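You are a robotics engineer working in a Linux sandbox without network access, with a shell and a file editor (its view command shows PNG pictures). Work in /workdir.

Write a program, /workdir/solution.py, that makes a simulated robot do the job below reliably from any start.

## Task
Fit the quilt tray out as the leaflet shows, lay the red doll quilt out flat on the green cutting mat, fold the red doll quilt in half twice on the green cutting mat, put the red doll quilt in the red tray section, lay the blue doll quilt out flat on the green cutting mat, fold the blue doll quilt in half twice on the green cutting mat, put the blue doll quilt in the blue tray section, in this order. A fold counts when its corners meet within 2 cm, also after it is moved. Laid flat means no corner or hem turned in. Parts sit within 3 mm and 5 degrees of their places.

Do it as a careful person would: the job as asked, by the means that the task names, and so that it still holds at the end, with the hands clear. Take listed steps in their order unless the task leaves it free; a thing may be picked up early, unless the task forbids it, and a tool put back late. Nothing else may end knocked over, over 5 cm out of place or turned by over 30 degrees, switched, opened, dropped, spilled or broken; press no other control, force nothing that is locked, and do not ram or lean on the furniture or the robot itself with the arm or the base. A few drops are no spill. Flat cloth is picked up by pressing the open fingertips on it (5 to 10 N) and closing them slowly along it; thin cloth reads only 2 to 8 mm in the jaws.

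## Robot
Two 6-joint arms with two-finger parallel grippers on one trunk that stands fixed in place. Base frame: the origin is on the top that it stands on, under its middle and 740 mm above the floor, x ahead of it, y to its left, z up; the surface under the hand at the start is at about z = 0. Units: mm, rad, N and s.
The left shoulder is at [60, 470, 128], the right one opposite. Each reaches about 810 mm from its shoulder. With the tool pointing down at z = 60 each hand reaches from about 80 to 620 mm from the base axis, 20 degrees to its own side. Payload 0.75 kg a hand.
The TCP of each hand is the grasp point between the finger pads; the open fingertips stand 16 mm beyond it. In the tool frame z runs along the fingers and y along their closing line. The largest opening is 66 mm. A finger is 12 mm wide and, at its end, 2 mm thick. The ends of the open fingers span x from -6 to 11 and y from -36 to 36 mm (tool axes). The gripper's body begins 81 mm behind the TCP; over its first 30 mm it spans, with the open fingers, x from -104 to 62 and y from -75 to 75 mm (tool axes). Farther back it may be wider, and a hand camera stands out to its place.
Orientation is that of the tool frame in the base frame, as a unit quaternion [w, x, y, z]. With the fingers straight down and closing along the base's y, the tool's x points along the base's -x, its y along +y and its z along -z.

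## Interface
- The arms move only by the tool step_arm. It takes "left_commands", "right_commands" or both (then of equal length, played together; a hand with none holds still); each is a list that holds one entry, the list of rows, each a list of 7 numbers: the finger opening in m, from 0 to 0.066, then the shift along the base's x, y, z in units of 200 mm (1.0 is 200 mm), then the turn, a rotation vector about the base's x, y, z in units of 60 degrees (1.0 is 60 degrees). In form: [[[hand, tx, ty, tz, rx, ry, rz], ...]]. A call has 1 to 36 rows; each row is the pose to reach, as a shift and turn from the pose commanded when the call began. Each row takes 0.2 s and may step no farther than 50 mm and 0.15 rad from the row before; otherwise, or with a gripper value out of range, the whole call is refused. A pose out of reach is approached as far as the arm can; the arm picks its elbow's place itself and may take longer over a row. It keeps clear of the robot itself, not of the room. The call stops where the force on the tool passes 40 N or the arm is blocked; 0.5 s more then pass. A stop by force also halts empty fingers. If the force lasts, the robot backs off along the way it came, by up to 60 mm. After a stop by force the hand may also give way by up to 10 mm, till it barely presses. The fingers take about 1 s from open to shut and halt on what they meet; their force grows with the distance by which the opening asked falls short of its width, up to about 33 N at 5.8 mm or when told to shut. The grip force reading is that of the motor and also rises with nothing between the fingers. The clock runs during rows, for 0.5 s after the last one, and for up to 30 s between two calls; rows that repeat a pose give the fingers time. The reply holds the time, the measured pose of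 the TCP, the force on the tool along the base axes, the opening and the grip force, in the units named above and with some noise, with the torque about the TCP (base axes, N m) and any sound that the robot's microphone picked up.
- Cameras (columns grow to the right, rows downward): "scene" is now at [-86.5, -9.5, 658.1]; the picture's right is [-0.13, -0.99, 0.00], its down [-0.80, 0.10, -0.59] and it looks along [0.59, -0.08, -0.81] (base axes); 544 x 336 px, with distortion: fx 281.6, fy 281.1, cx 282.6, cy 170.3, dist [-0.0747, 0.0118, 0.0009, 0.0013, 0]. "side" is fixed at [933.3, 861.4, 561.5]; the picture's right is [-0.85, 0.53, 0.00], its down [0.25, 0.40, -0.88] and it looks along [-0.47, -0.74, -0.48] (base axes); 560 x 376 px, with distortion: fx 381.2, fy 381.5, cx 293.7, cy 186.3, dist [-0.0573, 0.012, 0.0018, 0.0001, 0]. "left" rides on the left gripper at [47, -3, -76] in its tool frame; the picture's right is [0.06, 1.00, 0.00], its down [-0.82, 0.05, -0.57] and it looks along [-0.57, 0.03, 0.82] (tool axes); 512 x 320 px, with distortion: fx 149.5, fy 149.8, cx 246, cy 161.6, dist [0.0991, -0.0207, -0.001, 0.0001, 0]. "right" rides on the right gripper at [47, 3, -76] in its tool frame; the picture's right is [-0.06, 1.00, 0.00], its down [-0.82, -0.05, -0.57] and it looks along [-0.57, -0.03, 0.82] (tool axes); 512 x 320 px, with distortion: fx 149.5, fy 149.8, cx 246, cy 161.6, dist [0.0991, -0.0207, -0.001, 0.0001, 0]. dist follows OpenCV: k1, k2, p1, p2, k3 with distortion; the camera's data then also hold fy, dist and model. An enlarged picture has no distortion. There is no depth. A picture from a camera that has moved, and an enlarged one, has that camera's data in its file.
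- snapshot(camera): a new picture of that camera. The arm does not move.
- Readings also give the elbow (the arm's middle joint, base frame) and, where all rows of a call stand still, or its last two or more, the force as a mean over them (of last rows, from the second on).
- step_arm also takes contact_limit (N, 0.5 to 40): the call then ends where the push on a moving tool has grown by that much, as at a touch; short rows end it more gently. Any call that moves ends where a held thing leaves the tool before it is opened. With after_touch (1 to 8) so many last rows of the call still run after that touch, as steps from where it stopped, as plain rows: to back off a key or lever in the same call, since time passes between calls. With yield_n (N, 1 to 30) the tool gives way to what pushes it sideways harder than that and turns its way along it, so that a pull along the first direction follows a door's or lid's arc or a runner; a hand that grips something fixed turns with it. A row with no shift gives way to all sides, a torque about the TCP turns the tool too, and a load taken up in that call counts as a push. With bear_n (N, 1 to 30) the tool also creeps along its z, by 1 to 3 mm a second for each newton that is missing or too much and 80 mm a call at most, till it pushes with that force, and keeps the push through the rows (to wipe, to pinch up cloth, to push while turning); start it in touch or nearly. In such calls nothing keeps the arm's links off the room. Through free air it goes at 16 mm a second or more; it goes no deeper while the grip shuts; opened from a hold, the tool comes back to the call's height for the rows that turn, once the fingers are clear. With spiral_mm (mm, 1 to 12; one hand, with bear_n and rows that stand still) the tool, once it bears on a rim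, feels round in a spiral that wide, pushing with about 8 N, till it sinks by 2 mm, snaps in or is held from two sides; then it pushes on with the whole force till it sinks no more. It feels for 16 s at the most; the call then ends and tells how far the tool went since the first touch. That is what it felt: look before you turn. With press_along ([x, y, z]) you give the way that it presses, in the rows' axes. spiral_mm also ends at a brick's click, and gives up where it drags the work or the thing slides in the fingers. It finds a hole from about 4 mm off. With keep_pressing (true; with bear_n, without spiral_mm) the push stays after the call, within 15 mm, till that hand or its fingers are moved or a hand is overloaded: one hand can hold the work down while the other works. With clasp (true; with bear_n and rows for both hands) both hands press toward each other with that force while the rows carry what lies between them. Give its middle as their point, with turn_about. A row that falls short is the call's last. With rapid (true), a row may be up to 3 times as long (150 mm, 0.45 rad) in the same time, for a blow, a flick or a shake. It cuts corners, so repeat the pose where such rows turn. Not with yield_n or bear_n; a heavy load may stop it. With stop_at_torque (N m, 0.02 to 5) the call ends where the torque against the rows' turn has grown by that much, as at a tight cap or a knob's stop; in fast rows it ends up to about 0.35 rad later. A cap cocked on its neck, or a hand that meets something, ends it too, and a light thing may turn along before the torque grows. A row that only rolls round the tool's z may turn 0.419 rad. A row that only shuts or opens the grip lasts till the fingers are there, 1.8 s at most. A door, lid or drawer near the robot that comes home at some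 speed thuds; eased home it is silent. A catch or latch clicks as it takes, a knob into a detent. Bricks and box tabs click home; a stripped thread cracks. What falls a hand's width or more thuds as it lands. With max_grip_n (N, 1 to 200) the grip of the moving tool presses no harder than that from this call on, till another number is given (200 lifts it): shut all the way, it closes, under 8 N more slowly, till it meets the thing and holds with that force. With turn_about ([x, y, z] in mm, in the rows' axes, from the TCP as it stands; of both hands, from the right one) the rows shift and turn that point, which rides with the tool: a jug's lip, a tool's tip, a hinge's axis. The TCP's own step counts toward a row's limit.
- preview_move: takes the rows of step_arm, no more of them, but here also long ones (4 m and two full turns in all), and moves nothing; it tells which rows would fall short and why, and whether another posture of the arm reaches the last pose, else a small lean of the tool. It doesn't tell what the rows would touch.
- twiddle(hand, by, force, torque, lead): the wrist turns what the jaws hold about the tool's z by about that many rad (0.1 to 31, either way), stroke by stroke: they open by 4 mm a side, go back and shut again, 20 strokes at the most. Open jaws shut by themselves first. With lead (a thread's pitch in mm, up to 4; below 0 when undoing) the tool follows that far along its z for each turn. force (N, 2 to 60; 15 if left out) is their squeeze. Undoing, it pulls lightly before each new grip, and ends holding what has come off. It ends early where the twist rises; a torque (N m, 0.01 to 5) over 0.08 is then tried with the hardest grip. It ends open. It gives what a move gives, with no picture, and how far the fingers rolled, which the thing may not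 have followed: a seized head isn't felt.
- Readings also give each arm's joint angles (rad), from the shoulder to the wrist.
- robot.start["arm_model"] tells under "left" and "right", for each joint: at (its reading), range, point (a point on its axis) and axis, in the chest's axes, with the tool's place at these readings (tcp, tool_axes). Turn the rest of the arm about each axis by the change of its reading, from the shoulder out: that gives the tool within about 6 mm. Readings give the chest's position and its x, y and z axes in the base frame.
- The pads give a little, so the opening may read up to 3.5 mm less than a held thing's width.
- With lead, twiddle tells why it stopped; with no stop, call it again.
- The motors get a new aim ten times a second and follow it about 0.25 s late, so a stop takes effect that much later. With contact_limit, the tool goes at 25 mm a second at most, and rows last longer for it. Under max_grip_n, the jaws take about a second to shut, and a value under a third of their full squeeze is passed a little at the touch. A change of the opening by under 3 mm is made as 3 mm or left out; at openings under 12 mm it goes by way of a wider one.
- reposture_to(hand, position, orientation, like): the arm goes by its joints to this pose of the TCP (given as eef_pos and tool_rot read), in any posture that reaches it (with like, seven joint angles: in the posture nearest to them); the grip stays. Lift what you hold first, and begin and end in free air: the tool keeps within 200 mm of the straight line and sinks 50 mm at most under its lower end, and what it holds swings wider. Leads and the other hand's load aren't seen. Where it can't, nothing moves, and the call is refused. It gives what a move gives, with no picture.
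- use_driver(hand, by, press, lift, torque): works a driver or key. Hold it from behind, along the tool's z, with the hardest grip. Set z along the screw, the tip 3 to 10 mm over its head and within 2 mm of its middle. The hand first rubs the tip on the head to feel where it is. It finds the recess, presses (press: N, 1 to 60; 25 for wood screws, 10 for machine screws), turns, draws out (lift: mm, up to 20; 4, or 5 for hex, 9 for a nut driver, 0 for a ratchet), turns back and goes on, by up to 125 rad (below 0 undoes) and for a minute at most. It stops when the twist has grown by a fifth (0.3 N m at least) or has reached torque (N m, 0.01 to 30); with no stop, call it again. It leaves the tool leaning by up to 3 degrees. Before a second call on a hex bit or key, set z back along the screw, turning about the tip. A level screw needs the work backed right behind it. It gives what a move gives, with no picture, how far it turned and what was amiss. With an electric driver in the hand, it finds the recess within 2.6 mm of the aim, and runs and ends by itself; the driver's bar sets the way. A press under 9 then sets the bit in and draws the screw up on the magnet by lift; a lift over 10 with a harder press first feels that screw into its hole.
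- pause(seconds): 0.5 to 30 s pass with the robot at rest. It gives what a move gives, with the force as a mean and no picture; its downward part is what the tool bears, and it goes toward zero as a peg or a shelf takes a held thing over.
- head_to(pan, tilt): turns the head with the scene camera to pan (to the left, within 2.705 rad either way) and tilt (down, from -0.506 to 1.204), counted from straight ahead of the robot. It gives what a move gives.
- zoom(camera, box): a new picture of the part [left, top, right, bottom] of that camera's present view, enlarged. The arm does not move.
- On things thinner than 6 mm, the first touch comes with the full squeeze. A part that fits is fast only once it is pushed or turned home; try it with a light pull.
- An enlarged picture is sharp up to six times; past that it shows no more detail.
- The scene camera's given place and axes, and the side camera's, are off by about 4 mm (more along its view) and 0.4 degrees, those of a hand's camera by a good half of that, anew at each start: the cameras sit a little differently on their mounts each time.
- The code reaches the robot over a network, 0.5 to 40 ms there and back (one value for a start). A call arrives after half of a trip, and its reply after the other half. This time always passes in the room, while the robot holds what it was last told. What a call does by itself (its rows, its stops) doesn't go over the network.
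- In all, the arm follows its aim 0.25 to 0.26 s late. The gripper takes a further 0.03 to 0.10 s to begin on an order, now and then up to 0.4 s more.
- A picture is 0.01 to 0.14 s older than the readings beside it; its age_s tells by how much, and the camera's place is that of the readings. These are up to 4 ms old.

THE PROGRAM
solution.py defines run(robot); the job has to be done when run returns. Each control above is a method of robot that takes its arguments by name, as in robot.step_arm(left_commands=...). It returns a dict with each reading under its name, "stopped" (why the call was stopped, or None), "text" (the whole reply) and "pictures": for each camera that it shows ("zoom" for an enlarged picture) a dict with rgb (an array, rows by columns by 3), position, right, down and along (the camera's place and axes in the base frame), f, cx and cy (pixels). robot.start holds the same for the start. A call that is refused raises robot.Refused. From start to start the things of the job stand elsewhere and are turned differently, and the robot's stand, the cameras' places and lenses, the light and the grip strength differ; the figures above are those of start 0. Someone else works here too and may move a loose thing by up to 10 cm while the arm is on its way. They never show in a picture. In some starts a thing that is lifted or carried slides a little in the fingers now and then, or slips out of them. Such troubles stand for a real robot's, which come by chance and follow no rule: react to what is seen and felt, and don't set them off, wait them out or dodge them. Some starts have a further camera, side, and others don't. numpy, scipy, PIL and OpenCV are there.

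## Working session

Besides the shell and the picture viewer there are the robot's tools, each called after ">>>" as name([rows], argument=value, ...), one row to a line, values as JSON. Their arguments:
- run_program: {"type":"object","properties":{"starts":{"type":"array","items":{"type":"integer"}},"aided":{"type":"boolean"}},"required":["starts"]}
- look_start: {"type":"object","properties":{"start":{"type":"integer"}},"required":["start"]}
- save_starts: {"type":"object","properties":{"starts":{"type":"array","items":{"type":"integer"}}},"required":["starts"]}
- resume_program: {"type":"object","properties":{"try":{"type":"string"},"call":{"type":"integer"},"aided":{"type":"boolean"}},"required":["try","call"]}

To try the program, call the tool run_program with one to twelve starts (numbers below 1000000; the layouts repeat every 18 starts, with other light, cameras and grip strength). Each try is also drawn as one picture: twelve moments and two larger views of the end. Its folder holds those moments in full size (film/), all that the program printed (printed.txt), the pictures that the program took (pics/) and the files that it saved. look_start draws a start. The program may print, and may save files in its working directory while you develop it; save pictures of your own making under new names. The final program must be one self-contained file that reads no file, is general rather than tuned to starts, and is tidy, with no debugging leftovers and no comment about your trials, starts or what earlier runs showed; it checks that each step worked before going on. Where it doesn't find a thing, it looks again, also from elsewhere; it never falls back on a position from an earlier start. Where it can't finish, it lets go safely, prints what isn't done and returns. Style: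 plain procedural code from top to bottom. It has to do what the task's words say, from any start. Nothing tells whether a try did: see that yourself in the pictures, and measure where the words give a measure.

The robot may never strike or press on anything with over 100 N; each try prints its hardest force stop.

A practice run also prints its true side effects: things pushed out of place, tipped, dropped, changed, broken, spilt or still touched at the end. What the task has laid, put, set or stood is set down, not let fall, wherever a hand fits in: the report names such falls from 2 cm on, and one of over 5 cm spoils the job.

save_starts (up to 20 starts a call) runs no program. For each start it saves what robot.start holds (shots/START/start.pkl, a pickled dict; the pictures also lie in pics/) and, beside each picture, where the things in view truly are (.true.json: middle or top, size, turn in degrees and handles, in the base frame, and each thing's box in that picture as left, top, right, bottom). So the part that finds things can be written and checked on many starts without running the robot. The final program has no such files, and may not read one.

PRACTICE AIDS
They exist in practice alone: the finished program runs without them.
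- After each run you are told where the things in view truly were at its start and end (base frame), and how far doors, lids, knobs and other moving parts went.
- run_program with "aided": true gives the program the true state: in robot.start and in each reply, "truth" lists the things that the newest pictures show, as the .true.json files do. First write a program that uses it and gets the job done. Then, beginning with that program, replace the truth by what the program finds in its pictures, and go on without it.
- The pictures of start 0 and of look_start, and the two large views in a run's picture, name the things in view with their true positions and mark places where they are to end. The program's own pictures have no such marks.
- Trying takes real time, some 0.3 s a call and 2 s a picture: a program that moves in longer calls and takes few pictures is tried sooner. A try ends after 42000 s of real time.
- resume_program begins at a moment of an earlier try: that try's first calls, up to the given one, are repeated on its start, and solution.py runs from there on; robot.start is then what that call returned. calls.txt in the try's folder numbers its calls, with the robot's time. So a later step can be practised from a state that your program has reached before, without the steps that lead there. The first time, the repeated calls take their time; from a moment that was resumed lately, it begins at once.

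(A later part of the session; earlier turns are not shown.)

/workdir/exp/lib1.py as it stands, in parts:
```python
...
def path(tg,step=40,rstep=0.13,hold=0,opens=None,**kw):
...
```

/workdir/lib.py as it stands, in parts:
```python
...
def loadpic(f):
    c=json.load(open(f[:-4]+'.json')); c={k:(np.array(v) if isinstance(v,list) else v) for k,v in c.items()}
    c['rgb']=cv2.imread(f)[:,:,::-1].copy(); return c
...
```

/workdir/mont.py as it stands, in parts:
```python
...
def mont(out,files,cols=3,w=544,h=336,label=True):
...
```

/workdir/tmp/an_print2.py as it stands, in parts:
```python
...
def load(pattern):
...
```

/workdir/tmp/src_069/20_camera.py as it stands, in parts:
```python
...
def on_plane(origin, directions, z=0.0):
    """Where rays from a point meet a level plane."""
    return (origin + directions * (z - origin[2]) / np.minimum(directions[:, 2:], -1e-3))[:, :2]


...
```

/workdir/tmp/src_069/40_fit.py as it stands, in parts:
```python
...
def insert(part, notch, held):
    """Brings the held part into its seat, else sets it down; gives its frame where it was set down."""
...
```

```bash
cd /workdir && cat src/80_stow.py src/90_main.py src/00_head.py; cat build.sh; cat mkresume.py; cat lib.py; cat mont.py
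```

```text
# ---------------------------------------------------------------- putting a quilt away

SECTION = {"red": -103.0, "blue": 103.0}
SHOVEL_LEAN, SHOVEL_DEPTH = 1.03, 40.0
# The way in over the tray's left wall: distance from the tray's middle line, height and lean.
WAY_IN = ((137, 240, 0.5), (124, 178, 0.5), (92, 150, 0.55), (58, 118, 0.6), (27, 82, 0.6), (0, 50, 0.58),
          (-24, 30, 0.55), (-38, 22, 0.52))


def hold_down(corners):
    away = axes_of(corners)[0]
    state["opening"]["left"] = 40.0
    return press_on({"left": np.r_[corners[[0, 3]].mean(0) + 86 * away, 24, bearing(away) - np.pi, -0.35 * away]}, 4.0)


def shovelling(tip, inward, opening, lean):
    """The pose whose lower fingertip is at a point, with the hand leaning along its closing line."""
    middle = tip + opening / 2 * np.r_[inward * np.cos(lean), np.sin(lean)]
    return np.r_[middle, bearing(inward) - np.pi / 2, inward * lean]


def shovel(edge, inward):
    """Slides the right hand's lower finger under an edge that is held down, and shuts the fingers on it."""
    state["opening"]["right"] = WIDE_OPEN
    start = shovelling(at_height(edge - 14 * inward, -4), inward, WIDE_OPEN, SHOVEL_LEAN)
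    press_on({"right": start}, 1.5, check=False)
    tip = at_height(edge + SHOVEL_DEPTH * inward, where("right")[2] - start[2] - 4)
    goal = shovelling(tip, inward, WIDE_OPEN, SHOVEL_LEAN)
    for _ in range(3):
        short = (goal - where("right"))[:2] @ inward
        if short > 3:
            move({"right": where("right") + np.r_[short * inward, 0, 0, 0, 0]}, step=4, rest=1)
    lag, openings = where("right") - goal, np.r_[np.linspace(WIDE_OPEN, 0, 12), 0]
    shut_along({"right": [lag + shovelling(tip + (WIDE_OPEN - opening) / 11 * UP, inward, opening,
                                           np.interp(opening, (0, WIDE_OPEN), (0.85, SHOVEL_LEAN)))
                          for opening in openings]}, openings)


def clamp_open_end(corners):
    """Takes the open end of the folded quilt that the left hand holds down; tells whether that got its four layers."""
    shovel(corners[[0, 3]].mean(0), axes_of(corners)[0])
    clamped = 9.0 < gap("right") < 13.5
    if not clamped:
        let_go(["right"], 46.0)
    move({"left": raised(where("left"), 60)}, step=15)
    park(["left"])
    return clamped


def draw_into_section(colour, corners):
    """Lifts the clamped quilt and draws it, taut, into its section; tells whether it was set down there."""
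    (away, leftward), now = axes_of(corners), where("right")
    along = SECTION[colour] + 7 - (now[:2] - corners.mean(0)) @ leftward
    move({"right": [np.r_[now[:2] + ahead * away, z, now[3], lean * away]
                    for ahead, z, lean in ((5, 40, 0.8), (20, 100, 0.6), (30, 160, 0.5), (10, 240, 0.5))]}, step=20)
    for _ in range(4):
        if not holding(["right"]):
            grip(["right"], WIDE_OPEN)
            return False
        find_tray()
        tray = state["tray"]
        way = [np.r_[placed(tray, [along, across, z]), yaw_of(tray), lean * tray[:2, 1]] for across, z, lean in WAY_IN]
        if miss("right", way[0]) < 12:
            break
        move({"right": way[0]}, step=20, rest=3)
    move({"right": way[1:]}, step=14, rest=1)
    arrived = gap("right") > 7.5 and miss("right", way[-1]) < 20
    let_go(["right"], 46.0)
    return arrived


def lies_in_section(colour, known):
    """Whether a quilt's top layer, with its known print, lies flat in its section, and nothing on the walls."""
    park()
    find_tray()
    tray = state["tray"]
    cells = np.stack(np.mgrid[31:204:4.0, -102:103:4.0], -1)
    walls = (cells[..., 0] == 199) | (abs(cells[..., 1]) == 102)
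    on_walls = np.any(list(tray_dyes(cells * [np.sign(SECTION[colour]), 1], 50.0).values()), 0) & walls
    middle = placed(tray, [SECTION[colour], -5, FLOOR + 4 * LAYER])
    camera = zoom("scene", square_around(middle, 110, middle[2]))
    found = find_print(camera, known, middle[:2], np.array([tray[:2, 1], -tray[:2, 0]]), middle[2], MIDDLE_PATCH)
    return found is not None and on_walls.sum() < 4


def put_away(colour):
    """Puts a twice folded quilt in its section and tells whether it lies well; if not, it is left on the table."""
    corners = come_down_on(colour, 4, hold_down)
    if corners is None or not clamp_open_end(corners):
        return False
    known = print_at(state["last look"][0], corners.mean(0), axes_of(corners), 4 * LAYER, MIDDLE_PATCH)
    if draw_into_section(colour, corners) and lies_in_section(colour, known):
        return True
    for _ in range(3):
        if not fetch_from_tray(colour):
            break
    return False


# ---------------------------------------------------------------- the job

def fold_and_put_away(colour):
    """Starts afresh from a flat quilt whenever a step comes out badly, and is a little less strict each time."""
    for limit in np.linspace(13.5, 20.0, 16):
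        if fold_twice(colour, lay_flat(colour), limit) and put_away(colour):
            return
    raise Unfinished(f"the {colour} quilt did not stay neatly folded")


def let_go_safely():
    """Lowers whatever the hands hold till it rests, lets go of it and takes them clear."""
    held = holding([hand for hand in HANDS if state["opening"][hand] == 0])
    if held:
        move({hand: raised(where(hand), 10 - where(hand)[2]) for hand in held}, step=8, contact_limit=10)
        let_go(held, WIDE_OPEN)
    park()


def run(robot):
    begin(robot)
    to_do = ["fit out the tray", "fold and put away the red quilt", "fold and put away the blue quilt"]
    try:
        calibrate()
        fit_out_tray()
        note_backdrop()
        to_do.pop(0)
        for colour in ("red", "blue"):
            fold_and_put_away(colour)
            to_do.pop(0)
    except (Unfinished, robot.Refused) as trouble:
        print(f"Stopped: {trouble}. Not done: {'; '.join(to_do)}.")
        let_go_safely()
    else:
        print("The tray is fitted out, and both quilts lie folded in their sections.")
"""Fits out the quilt tray, then flattens, folds and stows the two doll quilts.

Lengths are in mm and angles in rad. A hand's pose is the six numbers
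(x, y, z of the fingertips, yaw, lean toward x, lean toward y). At yaw 0 the
fingers close along y and the hand's camera looks ahead, along x.
"""
import re

import cv2
import numpy as np
from scipy import ndimage
from scipy.spatial.distance import pdist
from scipy.spatial.transform import Rotation

HANDS = ("left", "right")
SIDE = {"left": 1.0, "right": -1.0}
SHOULDER = {hand: np.array([60.0, 470.0 * SIDE[hand], 128.0]) for hand in HANDS}
PARK = {hand: np.array([250.0, 490.0 * SIDE[hand], 200.0, 0, 0, 0]) for hand in HANDS}
UPPER_ARM, FOREARM, WRIST_TO_TIP, TCP_TO_TIP = 306.0, 300.0, 216.0, 16.0
WRIST_REACH, FULL_REACH, STRAIGHT_ELBOW = 572.0, 586.0, 0.2
JOINT_PLAY = np.array([1.8, 12.0, 6.0, 3.0, 2.5, 2.0]) / 1000
RUN_UP = np.array([18.0, 45.0, 40.0, 28.0, 28.0, 28.0]) / 1000
FINGERS_DOWN = np.diag([-1.0, 1.0, -1.0])
UP, DOWN = np.array([0.0, 0.0, 1.0]), [0, 0, -1]
WIDE_OPEN, THINNEST, FINGER_MIDDLE = 66.0, 0.8, 4.0

MAT_HALF, MAT_GRID = 190.0, 60.0
FLOOR, HOLDER_TOP, NOTCH, GROOVE = 6.0, 8.0, 44.0, 12.0
# Tones against the mat's, and their spread.
COLOURS = {"cedar": ((0.5, 0.78, -0.12), (0.13, 0.3, 0.3)), "lavender": ((0.83, 0, -0.08), (0.2, 0.2, 0.4)),
           "pale": ((0.2, 0.3, 0.25), (0.18, 0.3, 0.25)), "red": ((1.0, 0.95, -0.52), (0.2, 0.25, 0.5)),
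           "blue": ((0.53, -0.39, -0.3), (0.15, 0.2, 0.5))}

state = {}


class Unfinished(Exception):
    """A step could not be completed."""


# ---------------------------------------------------------------- geometry

def unit(vector):
    return vector / max(np.linalg.norm(vector), 1e-9)


def heading(angle):
    return np.array([np.cos(angle), np.sin(angle)])


def bearing(vector):
    return np.arctan2(vector[1], vector[0])


def wrap(angle, period=2 * np.pi):
    return (angle + period / 2) % period - period / 2


def spin(rotation_vector):
    return Rotation.from_rotvec(rotation_vector).as_matrix()


def spin_between(before, after):
    return Rotation.from_matrix(after @ before.T).as_rotvec()


def turned(points, angle):
    """Plane points turned about the origin."""
    return np.asarray(points) @ spin(angle * UP)[:2, :2].T


def at_height(points, z):
    points = np.asarray(points, float)[..., :2]
    return np.concatenate([points, np.broadcast_to(z, points.shape[:-1])[..., None]], -1)


def raised(pose, by):
    return pose + np.array([0, 0, by, 0, 0, 0])

#!/bin/bash
# build.sh expN  -> dev build ; build.sh expN r -> resume build ; build.sh -> final build
cd /workdir
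if [ -z "$1" ]; then cat src/*.py > solution.py; elif [ -z "$2" ]; then cat src/*.py exp/dev.py exp/devc.py exp/$1.py > solution.py; else cat src/*.py exp/dev.py exp/resume_state.py exp/devc.py exp/$1.py > solution.py; fi
python3 -c "import ast;ast.parse(open('solution.py').read())" && wc -l solution.py
# mkresume.py run -> exp/resume_state.py (calibration of that run, for resume_program)
import sys,pickle,base64,zlib
st=pickle.load(open(sys.argv[1]+'/log.pkl','rb'))['state']
keep={k:st[k] for k in st if k in ('offsets','fingers','doubt','mat','scene error','mat colour','tray','divider','fitted','off','backdrop','fixtures','true mat','tried','let go at')}
if 'fingers' not in keep:
    from lib import *
    D=loadrun(sys.argv[1]); keep['fingers']={}
    for h in HANDS:
        cs=[c for c in D['cams'] if c['name']==h][:6]; r={}
        for x in D['log'][:cs[-1]['n']]: r.update(x['r'])
        state['readings']=r; P=[loadpic(c['file']) for c in cs]; keep['fingers'][h]=finger_offset([p['rgb'] for p in P],P[-1],*read_tool(h))
print(keep['fingers'])
if 'backdrop' in keep: keep['backdrop']=keep['backdrop'].astype('float16').round(1)
open('exp/resume_state.py','w').write('''
def restore():
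    import base64,zlib
    state.update(pickle.loads(zlib.decompress(base64.b64decode(%r))))
    for h in HANDS: state['opening'][h]=gap(h) if gap(h)>10 else 0.0
    for n in ('scene',*HANDS): snapshot(n)
_begin=begin
def begin(robot):
    class R: start={**robot.start,'pictures':{h:None for h in HANDS}}
    _begin(R); state['robot']=robot
def side(points):
    if 'side' not in state['mounts']: state['mounts']['side']=(call('snapshot',camera='side')['pictures']['side'],None,None); _keep('side',state['mounts']['side'][0])
    v=state['mounts']['side'][0]; px=project(v,points); lo=np.clip(px.min(0),0,[500,330]); hi=np.clip(px.max(0),lo+40,[560,376])
    return _keep('side',call('zoom',camera='side',box=[int(x) for x in (*lo,*hi)])['pictures']['zoom'])
'''%base64.b64encode(zlib.compress(pickle.dumps(keep))))
# offline access to the sources
import glob,pickle,json,os,sys
for _f in sorted(glob.glob('/workdir/src/[0-8]*.py')): exec(compile(open(_f).read(),_f,'exec'))
np.set_printoptions(precision=2,suppress=True,linewidth=200)
from mont import mont
def loadpic(f):
    c=json.load(open(f[:-4]+'.json')); c={k:(np.array(v) if isinstance(v,list) else v) for k,v in c.items()}
    c['rgb']=cv2.imread(f)[:,:,::-1].copy(); return c
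def loadrun(run):
    D=pickle.load(open(run+'/log.pkl','rb'))
    F=[f for f in sorted(glob.glob(run+'/pics/*.png'),key=lambda f:int(os.path.basename(f).split('_')[0])) if '/000_' not in f]
    F=F[len(F)-len(D['cams']):]
    for f,c in zip(F,D['cams']): c['file']=f
    return D
def camof(c): return {**c['cam'],'rgb':cv2.imread(c['file'])[:,:,::-1].copy()}
import cv2,sys,numpy as np
def mont(out,files,cols=3,w=544,h=336,label=True):
    ims=[]
    for f in files:
        im=cv2.imread(f) if isinstance(f,str) else f
        s=min(w/im.shape[1],h/im.shape[0])
        im=cv2.resize(im,None,fx=s,fy=s,interpolation=cv2.INTER_AREA if s<1 else cv2.INTER_CUBIC)
        c=np.zeros((h,w,3),np.uint8); c[:min(h,im.shape[0]),:min(w,im.shape[1])]=im[:h,:w]
        if label and isinstance(f,str): cv2.putText(c,f.split('/')[-1][:-4],(3,14),0,0.5,(0,255,255),1)
        ims.append(c)
    while len(ims)%cols: ims.append(np.zeros((h,w,3),np.uint8))
    cv2.imwrite(out,np.vstack([np.hstack(ims[i:i+cols]) for i in range(0,len(ims),cols)]))
if __name__=='__main__':
    cols=int(sys.argv[1]); w=int(sys.argv[2]); h=int(sys.argv[3])
    mont('tmp/m.png',sys.argv[4:],cols,w,h)
```

```bash
cd /workdir && cat > tmp/ls94.py <<'E'
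from lib import *
run=sys.argv[1]
F=sorted(glob.glob(run+'/pics/*_zoom.png'),key=lambda f:int(os.path.basename(f).split('_')[0]))
for f in F:
    c=loadpic(f); n=int(os.path.basename(f).split('_')[0])
    p=on_plane(c['position'],c['along'][None])[0] if 'along' in c else None
    print(n,c['rgb'].shape[:2],round(c['f']) if 'f' in c else None,round(c['cx']),round(c['cy']),p.round(),end=' | ')
E
cat runs/069_start94/pics/483_zoom.json; echo; python3 - <<'E'
import sys; sys.argv=['x','runs/069_start94']
exec(open('/workdir/tmp/ls94.py').read())
E
```

```text
{"position": [-77.5, -15.2, 669.8], "right": [-0.1801, -0.9836, 0.0], "down": [-0.6883, 0.1261, -0.7144], "along": [0.7027, -0.1287, -0.6998], "f": 488.3, "cx": 287.0, "cy": -11.9, "age_s": 0.031}
3 (333, 544) 612 301 8 [ 595. -138.] | 37 (333, 544) 550 289 40 [ 595. -138.] | 39 (333, 544) 590 26 68 [ 595. -138.] | 40 (333, 544) 683 141 18 [ 595. -138.] | 43 (320, 512) 201 276 201 [ 358. -240.] | 51 (333, 544) 599 19 69 [ 595. -138.] | 52 (333, 544) 1448 -284 43 [ 595. -138.] | 59 (333, 544) 595 21 71 [ 595. -138.] | 60 (333, 544) 1448 -284 49 [ 595. -138.] | 66 (333, 544) 595 21 71 [ 595. -138.] | 67 (333, 544) 1448 -284 49 [ 595. -138.] | 74 (333, 544) 599 19 72 [ 595. -138.] | 75 (333, 544) 1448 -284 49 [ 595. -138.] | 76 (333, 544) 683 141 18 [ 595. -138.] | 79 (320, 512) 351 249 230 [ 443. -179.] | 86 (333, 544) 595 21 71 [ 595. -138.] | 87 (333, 544) 1448 -284 49 [ 595. -138.] | 94 (333, 544) 595 21 71 [ 595. -138.] | 95 (333, 544) 1448 -284 46 [ 595. -138.] | 101 (333, 544) 595 21 71 [ 595. -138.] | 102 (333, 544) 1448 -284 46 [ 595. -138.] | 110 (333, 544) 595 21 71 [ 595. -138.] | 111 (333, 544) 1448 -284 43 [ 595. -138.] | 112 (333, 544) 683 141 18 [ 595. -138.] | 115 (320, 512) 334 265 224 [ 561. -180.] | 122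 (333, 544) 595 21 71 [ 595. -138.] | 123 (333, 544) 1448 -284 43 [ 595. -138.] | 129 (333, 544) 599 19 72 [ 595. -138.] | 130 (333, 544) 1448 -284 49 [ 595. -138.] | 138 (333, 544) 595 21 71 [ 595. -138.] | 139 (333, 544) 1448 -284 46 [ 595. -138.] | 140 (333, 544) 683 141 18 [ 595. -138.] | 142 (320, 512) 337 268 228 [ 498. -178.] | 149 (333, 544) 595 21 71 [ 595. -138.] | 150 (333, 544) 1448 -284 49 [ 595. -138.] | 155 (333, 544) 595 21 71 [ 595. -138.] | 156 (333, 544) 1448 -284 49 [ 595. -138.] | 164 (333, 544) 595 21 71 [ 595. -138.] | 165 (333, 544) 1448 -284 43 [ 595. -138.] | 167 (333, 544) 338 366 63 [ 595. -138.] | 168 (333, 544) 530 309 12 [ 595. -138.] | 169 (333, 544) 338 366 63 [ 595. -138.] | 172 (333, 544) 474 492 -28 [ 595. -138.] | 184 (333, 544) 530 309 12 [ 595. -138.] | 185 (333, 544) 338 366 63 [ 595. -138.] | 187 (333, 544) 469 418 -19 [ 595. -138.] | 204 (333, 544) 530 309 12 [ 595. -138.] | 206 (333, 544) 493 304 -31 [ 595. -138.] | 220 (333, 544) 530 309 12 [ 595. -138.] | 221 (333, 544) 1431 638 -425 [ 595. -138.] | 222 (333, 544) 1559 123 -362 [ 595. -138.] | 223 (333, 544) 1937 776 -129 [ 595. -138.] | 225 (333, 544) 525 310 1 [ 595. -138.] | 233 (333, 544) 552 296 -53 [ 595. -138.] | 241 (333, 544) 1571 661 -365 [ 595. -138.] | 242 (333, 544) 1672 123 -324 [ 595. -138.] | 243 (333, 544) 530 309 12 [ 595. -138.] | 245 (333, 544) 495 296 -8 [ 595. -138.] | 251 (333, 544) 530 309 12 [ 595. -138.] | 254 (333, 544) 537 326 8 [ 595. -138.] | 259 (333, 544) 564 263 -50 [ 595. -138.] | 267 (333, 544) 1559 336 -395 [ 595. -138.] | 268 (333, 544) 530 309 12 [ 595. -138.] | 270 (333, 544) 489 279 -12 [ 595. -138.] | 285 (333, 544) 530 309 12 [ 595. -138.] | 287 (333, 544) 481 309 -22 [ 595. -138.] | 303 (333, 544) 530 309 12 [ 595. -138.] | 305 (333,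 544) 484 322 -24 [ 595. -138.] | 319 (333, 544) 530 309 12 [ 595. -138.] | 321 (333, 544) 481 317 -22 [ 595. -138.] | 332 (333, 544) 530 309 12 [ 595. -138.] | 333 (333, 544) 338 366 63 [ 595. -138.] | 335 (333, 544) 488 413 -32 [ 595. -138.] | 351 (333, 544) 530 309 12 [ 595. -138.] | 353 (333, 544) 486 326 -12 [ 595. -138.] | 366 (333, 544) 530 309 12 [ 595. -138.] | 368 (333, 544) 521 318 1 [ 595. -138.] | 381 (333, 544) 530 309 12 [ 595. -138.] | 382 (333, 544) 1463 649 -409 [ 595. -138.] | 383 (333, 544) 1559 119 -368 [ 595. -138.] | 384 (333, 544) 1937 760 -129 [ 595. -138.] | 386 (333, 544) 526 308 3 [ 595. -138.] | 394 (333, 544) 552 296 -53 [ 595. -138.] | 401 (333, 544) 1500 641 -394 [ 595. -138.] | 402 (333, 544) 1672 122 -331 [ 595. -138.] | 403 (333, 544) 530 309 12 [ 595. -138.] | 405 (333, 544) 484 296 -14 [ 595. -138.] | 418 (333, 544) 530 309 12 [ 595. -138.] | 420 (333, 544) 482 300 -22 [ 595. -138.] | 435 (333, 544) 530 309 12 [ 595. -138.] | 436 (333, 544) 1438 648 -396 [ 595. -138.] | 437 (333, 544) 1559 136 -362 [ 595. -138.] | 438 (333, 544) 1933 767 -120 [ 595. -138.] | 440 (333, 544) 529 312 3 [ 595. -138.] | 447 (333, 544) 552 296 -53 [ 595. -138.] | 455 (333, 544) 1500 641 -394 [ 595. -138.] | 456 (333, 544) 1633 109 -351 [ 595. -138.] | 457 (333, 544) 530 309 12 [ 595. -138.] | 459 (333, 544) 474 294 -16 [ 595. -138.] | 465 (333, 544) 530 309 12 [ 595. -138.] | 467 (333, 544) 533 324 5 [ 595. -138.] | 472 (333, 544) 563 263 -52 [ 595. -138.] | 480 (333, 544) 1525 368 -380 [ 595. -138.] | 481 (333, 544) 530 309 12 [ 595. -138.] | 483 (333, 544) 488 287 -12 [ 595. -138.] | 489 (333, 544) 530 309 12 [ 595. -138.] | 491 (333, 544) 483 361 -14 [ 595. -138.] | 504 (333, 544) 595 21 71 [ 595. -138.] | 506 (333, 544) 595 21 71 [ 595. -138.] | 511 (333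, 544) 595 21 71 [ 595. -138.] | 512 (333, 544) 1319 -333 -138 [ 595. -138.] | 513 (333, 544) 1107 -232 -93 [ 595. -138.] | 514 (333, 544) 530 309 12 [ 595. -138.] | 515 (333, 544) 338 366 63 [ 595. -138.] | 517 (333, 544) 702 577 82 [ 595. -138.] | 524 (333, 544) 530 309 12 [ 595. -138.] | 525 (333, 544) 338 366 63 [ 595. -138.] | 528 (333, 544) 696 573 81 [ 595. -138.] | 538 (333, 544) 530 309 12 [ 595. -138.] | 539 (333, 544) 338 366 63 [ 595. -138.] | 541 (333, 544) 496 419 -40 [ 595. -138.] | 555 (333, 544) 530 309 12 [ 595. -138.] | 557 (333, 544) 516 257 -2 [ 595. -138.] | 565 (333, 544) 530 309 12 [ 595. -138.] | 568 (333, 544) 516 251 1 [ 595. -138.] | 581 (333, 544) 530 309 12 [ 595. -138.] | 582 (333, 544) 338 366 63 [ 595. -138.] | 584 (333, 544) 497 369 -8 [ 595. -138.] | 601 (333, 544) 530 309 12 [ 595. -138.] | 603 (333, 544) 531 290 3 [ 595. -138.] | 616 (333, 544) 530 309 12 [ 595. -138.] | 617 (333, 544) 338 366 63 [ 595. -138.] | 619 (333, 544) 471 369 -18 [ 595. -138.] | 635 (333, 544) 530 309 12 [ 595. -138.] | 637 (333, 544) 543 292 8 [ 595. -138.] | 651 (333, 544) 530 309 12 [ 595. -138.] | 652 (333, 544) 338 366 63 [ 595. -138.] | 654 (333, 544) 476 387 -18 [ 595. -138.] | 664 (333, 544) 530 309 12 [ 595. -138.] | 665 (333, 544) 338 366 63 [ 595. -138.] | 667 (333, 544) 478 414 -26 [ 595. -138.] | 682 (333, 544) 530 309 12 [ 595. -138.] | 684 (333, 544) 520 323 1 [ 595. -138.] | 698 (333, 544) 530 309 12 [ 595. -138.] | 700 (333, 544) 521 304 -2 [ 595. -138.] | 715 (333, 544) 530 309 12 [ 595. -138.] | 717 (333, 544) 543 299 10 [ 595. -138.] | 731 (333, 544) 530 309 12 [ 595. -138.] | 733 (333, 544) 527 293 3 [ 595. -138.] | 744 (333, 544) 530 309 12 [ 595. -138.] | 745 (333, 544) 338 366 63 [ 595. -138.] | 747 (333, 544) 473 385 -16 [ 595. -138.]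 | 760 (333, 544) 530 309 12 [ 595. -138.] | 762 (333, 544) 490 320 -10 [ 595. -138.] | 777 (333, 544) 530 309 12 [ 595. -138.] | 779 (333, 544) 531 294 5 [ 595. -138.] | 792 (333, 544) 530 309 12 [ 595. -138.] | 793 (333, 544) 338 366 63 [ 595. -138.] | 795 (333, 544) 482 372 -14 [ 595. -138.] | 811 (333, 544) 530 309 12 [ 595. -138.] | 814 (333, 544) 524 332 3 [ 595. -138.] | 828 (333, 544) 530 309 12 [ 595. -138.] | 830 (333, 544) 503 287 -6 [ 595. -138.] | 843 (333, 544) 530 309 12 [ 595. -138.] | 844 (333, 544) 338 366 63 [ 595. -138.] | 846 (333, 544) 488 394 -10 [ 595. -138.] | 857 (333, 544) 530 309 12 [ 595. -138.] | 858 (333, 544) 338 366 63 [ 595. -138.] | 860 (333, 544) 478 450 -28 [ 595. -138.] | 870 (333, 544) 530 309 12 [ 595. -138.] | 871 (333, 544) 338 366 63 [ 595. -138.] | 873 (333, 544) 481 390 -26 [ 595. -138.] | 890 (333, 544) 530 309 12 [ 595. -138.] | 892 (333, 544) 496 286 -8 [ 595. -138.] | 905 (333, 544) 530 309 12 [ 595. -138.] | 906 (333, 544) 338 366 63 [ 595. -138.] | 908 (333, 544) 468 404 -17 [ 595. -138.] | 918 (333, 544) 530 309 12 [ 595. -138.] | 919 (333, 544) 338 366 63 [ 595. -138.] | 921 (333, 544) 480 432 -28 [ 595. -138.] | 935 (333, 544) 530 309 12 [ 595. -138.] | 937 (333, 544) 486 277 -12 [ 595. -138.] | 947 (333, 544) 530 309 12 [ 595. -138.] | 948 (333, 544) 338 366 63 [ 595. -138.] | 950 (333, 544) 509 449 -51 [ 595. -138.] | 963 (333, 544) 530 309 12 [ 595. -138.] | 966 (333, 544) 477 285 -18 [ 595. -138.] | 976 (333, 544) 530 309 12 [ 595. -138.] | 977 (333, 544) 338 366 63 [ 595. -138.] | 979 (333, 544) 474 400 -22 [ 595. -138.] | 994 (333, 544) 530 309 12 [ 595. -138.] | 996 (333, 544) 507 284 -6 [ 595. -138.] | 1010 (333, 544) 530 309 12 [ 595. -138.] | 1011 (333, 544) 338 366 63 [ 595. -138.] | 1013 (333, 544) 481 380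 -26 [ 595. -138.] | 1025 (333, 544) 530 309 12 [ 595. -138.] | 1027 (333, 544) 475 271 -16 [ 595. -138.] | 1034 (333, 544) 530 309 12 [ 595. -138.] | 1036 (333, 544) 481 268 -20 [ 595. -138.] | 1048 (333, 544) 530 309 12 [ 595. -138.] | 1050 (333, 544) 515 286 1 [ 595. -138.] | 1062 (333, 544) 530 309 12 [ 595. -138.] | 1064 (333, 544) 511 293 -4 [ 595. -138.] | 1076 (333, 544) 530 309 12 [ 595. -138.] | 1078 (333, 544) 526 307 3 [ 595. -138.] | 1090 (333, 544) 530 309 12 [ 595. -138.] | 1092 (333, 544) 525 305 1 [ 595. -138.] | 1105 (333, 544) 530 309 12 [ 595. -138.] | 1107 (333, 544) 526 306 3 [ 595. -138.] | 1119 (333, 544) 530 309 12 [ 595. -138.] | 1121 (333, 544) 521 304 1 [ 595. -138.] | 1133 (333, 544) 530 309 12 [ 595. -138.] | 1135 (333, 544) 530 308 3 [ 595. -138.] | 1147 (333, 544) 530 309 12 [ 595. -138.] | 1149 (333, 544) 521 308 1 [ 595. -138.] | 1162 (333, 544) 530 309 12 [ 595. -138.] | 1164 (333, 544) 521 306 1 [ 595. -138.] | 1176 (333, 544) 530 309 12 [ 595. -138.] | 1178 (333, 544) 522 308 3 [ 595. -138.] | 1188 (333, 544) 530 309 12 [ 595. -138.] | 1189 (333, 544) 338 366 63 [ 595. -138.] | 1191 (333, 544) 485 404 -30 [ 595. -138.] | 1198 (333, 544) 530 309 12 [ 595. -138.] | 1199 (333, 544) 338 366 63 [ 595. -138.] | 1201 (333, 544) 485 404 -30 [ 595. -138.] | 1212 (333, 544) 530 309 12 [ 595. -138.] | 1213 (333, 544) 338 366 63 [ 595. -138.] | 1215 (333, 544) 472 386 -19 [ 595. -138.] | 1229 (333, 544) 530 309 12 [ 595. -138.] | 1231 (333, 544) 475 325 -16 [ 595. -138.] | 1241 (333, 544) 530 309 12 [ 595. -138.] | 1242 (333, 544) 338 366 63 [ 595. -138.] | 1244 (333, 544) 474 399 -22 [ 595. -138.] | 
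```

```bash
cd /workdir && cat src/20_camera.py | sed -n 1,140p; cat tmp/v_flat.py
```

```text
# ---------------------------------------------------------------- cameras

def project(camera, points):
    """The pixels at which points are seen."""
    offset = np.asarray(points, float) - camera["position"]
    depth = np.maximum(offset @ camera["along"], 1.0)
    x, y = offset @ camera["right"] / depth, offset @ camera["down"] / depth
    if "dist" in camera:
        k1, k2, p1, p2 = camera["dist"][:4]
        r = x * x + y * y
        scale = 1 + k1 * np.minimum(r, 3.5) + k2 * np.minimum(r, 3.5) ** 2
        x, y = (x * scale + 2 * p1 * x * y + p2 * (r + 2 * x * x),
                y * scale + 2 * p2 * x * y + p1 * (r + 2 * y * y))
    return np.stack([camera["f"] * x + camera["cx"], camera.get("fy", camera["f"]) * y + camera["cy"]], -1)


def rays(camera, pixels):
    lens = np.array([[camera["f"], 0, camera["cx"]], [0, camera.get("fy", camera["f"]), camera["cy"]], [0, 0, 1]])
    plain = cv2.undistortPointsIter(np.asarray(pixels, float).reshape(-1, 1, 2), lens,
                                    np.array(camera.get("dist", np.zeros(5))), None, None, (3, 30, 1e-6))[:, 0]
    return plain[:, :1] * camera["right"] + plain[:, 1:] * camera["down"] + camera["along"]


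def on_plane(origin, directions, z=0.0):
    """Where rays from a point meet a level plane."""
    return (origin + directions * (z - origin[2]) / np.minimum(directions[:, 2:], -1e-3))[:, :2]


def shifted(camera, twist, pivot):
    """A camera shifted and turned about a pivot."""
    rotation = spin(twist[3:])
    axes = {key: rotation @ camera[key] for key in ("right", "down", "along")}
    return {**camera, **axes, "position": pivot + twist[:3] + rotation @ (camera["position"] - pivot)}


def corrected(name, camera):
    """A camera's data with what is known of its error taken out."""
    camera = {**camera, "mat colour": state["mat colour"].get(name)}
    if name == "scene":
        return shifted(camera, state["scene error"], camera["position"])
    tip, axes = read_tool(name)
    return shifted(camera, error_terms(name, tip, axes) @ state["offsets"][name], tip)


def present_view(name):
    """The corrected data of a camera as it stands now."""
    camera, tip, axes = state["mounts"][name]
    if name != "scene":
        tip_now, axes_now = read_tool(name)
        camera = shifted(camera, np.r_[tip_now - tip, spin_between(axes, axes_now)], tip)
    return corrected(name, camera)


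def snapshot(name):
    camera = call("snapshot", camera=name)["pictures"][name]
    state["mounts"][name] = (camera, *(read_tool(name) if name in HANDS else (None, None)))
    return corrected(name, camera)


def turn_head(pan, tilt):
    call("head_to", pan=pan, tilt=min(tilt, 1.2))
    snapshot("scene")


def zoom(name, points):
    """An enlarged picture that takes in the points."""
    view = present_view(name)
    size = np.array(view["rgb"].shape[1::-1])
    pixels = project(view, points)
    low = np.clip(pixels.min(0), 0, size - 40)
    high = np.clip(pixels.max(0), low + 40, size)
    reply = call("zoom", camera=name, box=[int(value) for value in (*low, *high)])
    return corrected(name, reply["pictures"]["zoom"])


def from_above(camera, low, high, z=0.0, scale=1.0):
    """A level patch of the room as a map: rows run along x, columns along y."""
    grid = np.stack(np.meshgrid(np.arange(low[0], high[0], scale), np.arange(low[1], high[1], scale),
                                indexing="ij"), -1)
    pixels = project(camera, at_height(grid, z)).astype(np.float32)
    return cv2.remap(np.ascontiguousarray(camera["rgb"]), pixels[..., 0], pixels[..., 1], cv2.INTER_LINEAR)


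def hue_mask(rgb, hues, least_saturation, least_value=50, blur=1.0):
    """The pixels whose hue (in degrees) lies in a range."""
    hsv = cv2.cvtColor(cv2.GaussianBlur(np.ascontiguousarray(rgb), (0, 0), blur), cv2.COLOR_RGB2HSV_FULL)
    inside = (hsv[..., 0] * (360 / 256) - hues[0]) % 360 <= hues[1] - hues[0]
    return inside & (hsv[..., 1] >= least_saturation) & (hsv[..., 2] >= least_value)


def largest(mask):
    labels, count = ndimage.label(mask)
    if not count:
        return mask
    return labels == 1 + np.argmax(np.bincount(labels.ravel())[1:])


# ---------------------------------------------------------------- calibration on the mat's grid

def green(rgb):
    return hue_mask(rgb, (78, 182), 26, blur=1.5)


def tones(rgb):
    """How magenta, how warm and how bright pixels are, on a log scale."""
    return np.log(rgb + 10.0) @ np.array([[1, 1, 0], [-2, 0, 1], [1, -1, 0]])


def note_mat_colour(name, camera):
    state["mat colour"][name] = np.median(tones(camera["rgb"][largest(green(camera["rgb"]))]), 0)


def grid_marks(camera):
    """Pixels on the mat's bright lines, and the lines' normals there."""
    inside = ndimage.binary_erosion(largest(ndimage.binary_closing(green(camera["rgb"]), iterations=2)), iterations=4)
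    light = np.log(camera["rgb"][..., :2].mean(2) + 10.0)
    du, dv, duu, dvv, duv = (ndimage.gaussian_filter(light, 1.3, order=order)
                             for order in ((0, 1), (1, 0), (0, 2), (2, 0), (1, 1)))
    bend = (duu + dvv) / 2 - np.hypot((duu - dvv) / 2, duv)
    angle = 0.5 * np.arctan2(-2 * duv, dvv - duu)
    normal = np.stack([np.cos(angle), np.sin(angle)], -1)
    to_crest = -(du * normal[..., 0] + dv * normal[..., 1]) / np.minimum(bend, -1e-9)
    crest = inside & (abs(to_crest) < 0.55) & (bend < 0)
    if crest.sum() < 500:
        return np.zeros((0, 2)), np.zeros((0, 2))
    crest &= bend < np.percentile(bend[crest], 18)
    return np.argwhere(crest)[:, ::-1] + to_crest[crest, None] * normal[crest], normal[crest]


def on_mat(points):
    """Plane points in the mat's own axes."""
    return turned(points - state["mat"][:2], -state["mat"][2])


def fit_grid(camera, pivot):
    """The camera's error by the mat's grid, and its covariance; None where the grid doesn't fit."""
    pixels, normals = grid_marks(camera)
    if len(pixels) < 150:
        return None
import sys; sys.path.insert(0,'/workdir')
from lib import *
run=sys.argv[1]; lo,hi=int(sys.argv[2]),int(sys.argv[3])
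D=loadrun(run); ims=[]
for c in D['cams']:
    if 'outline' in c and c['outline'] is not None and lo<=c['n']<=hi:
        cam=camof(c); im=cam['rgb'][:,:,::-1].copy(); o=c['outline']; F=four_corners(o)
        px=project(cam,at_height(o,7.0)).round().astype(np.int32); cv2.polylines(im,[px],True,(0,255,255),1)
        for p in project(cam,at_height(F,7.0)): cv2.circle(im,tuple(p.round().astype(int)),3,(255,0,255),-1)
        cv2.putText(im,'%d %s r%.0f'%(c['n'],side_lengths(F).round().astype(int),roughness(o,F)),(4,20),0,0.7,(0,255,255),2); ims.append(im)
print(len(ims),ims[0].shape)
mont('tmp/m.png',ims[:int(sys.argv[4])],3,600,440)
```

```bash
cd /workdir && cat > tmp/looks.py <<'E'
import sys; sys.path.insert(0,'/workdir')
from lib import *
run=sys.argv[1]; lo,hi=int(sys.argv[2]),int(sys.argv[3])
F=sorted(glob.glob(run+'/pics/*_zoom.png'),key=lambda f:int(os.path.basename(f).split('_')[0]))
C=[(int(os.path.basename(f).split('_')[0]),json.load(open(f[:-4]+'.json')),f) for f in F]
from collections import Counter
late=[c for c in C if c[0]>170]
key=Counter((round(c[1]['f']),round(c[1]['cx']),round(c[1]['cy'])) for c in late).most_common(1)[0][0]
L=[f for n,c,f in C if lo<=n<=hi and (round(c['f']),round(c['cx']),round(c['cy']))==key]
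print(len(L))
cols=int(sys.argv[4]) if len(sys.argv)>4 else 5
mont('tmp/m.png',L,cols,1900//cols,int(1900/cols*333/544))
E
python3 tmp/looks.py runs/069_start94 510 900 5; cp tmp/m.png tmp/m1.png;  python3 tmp/looks.py runs/069_start94 900 1300 5
```

```text
25
25
```

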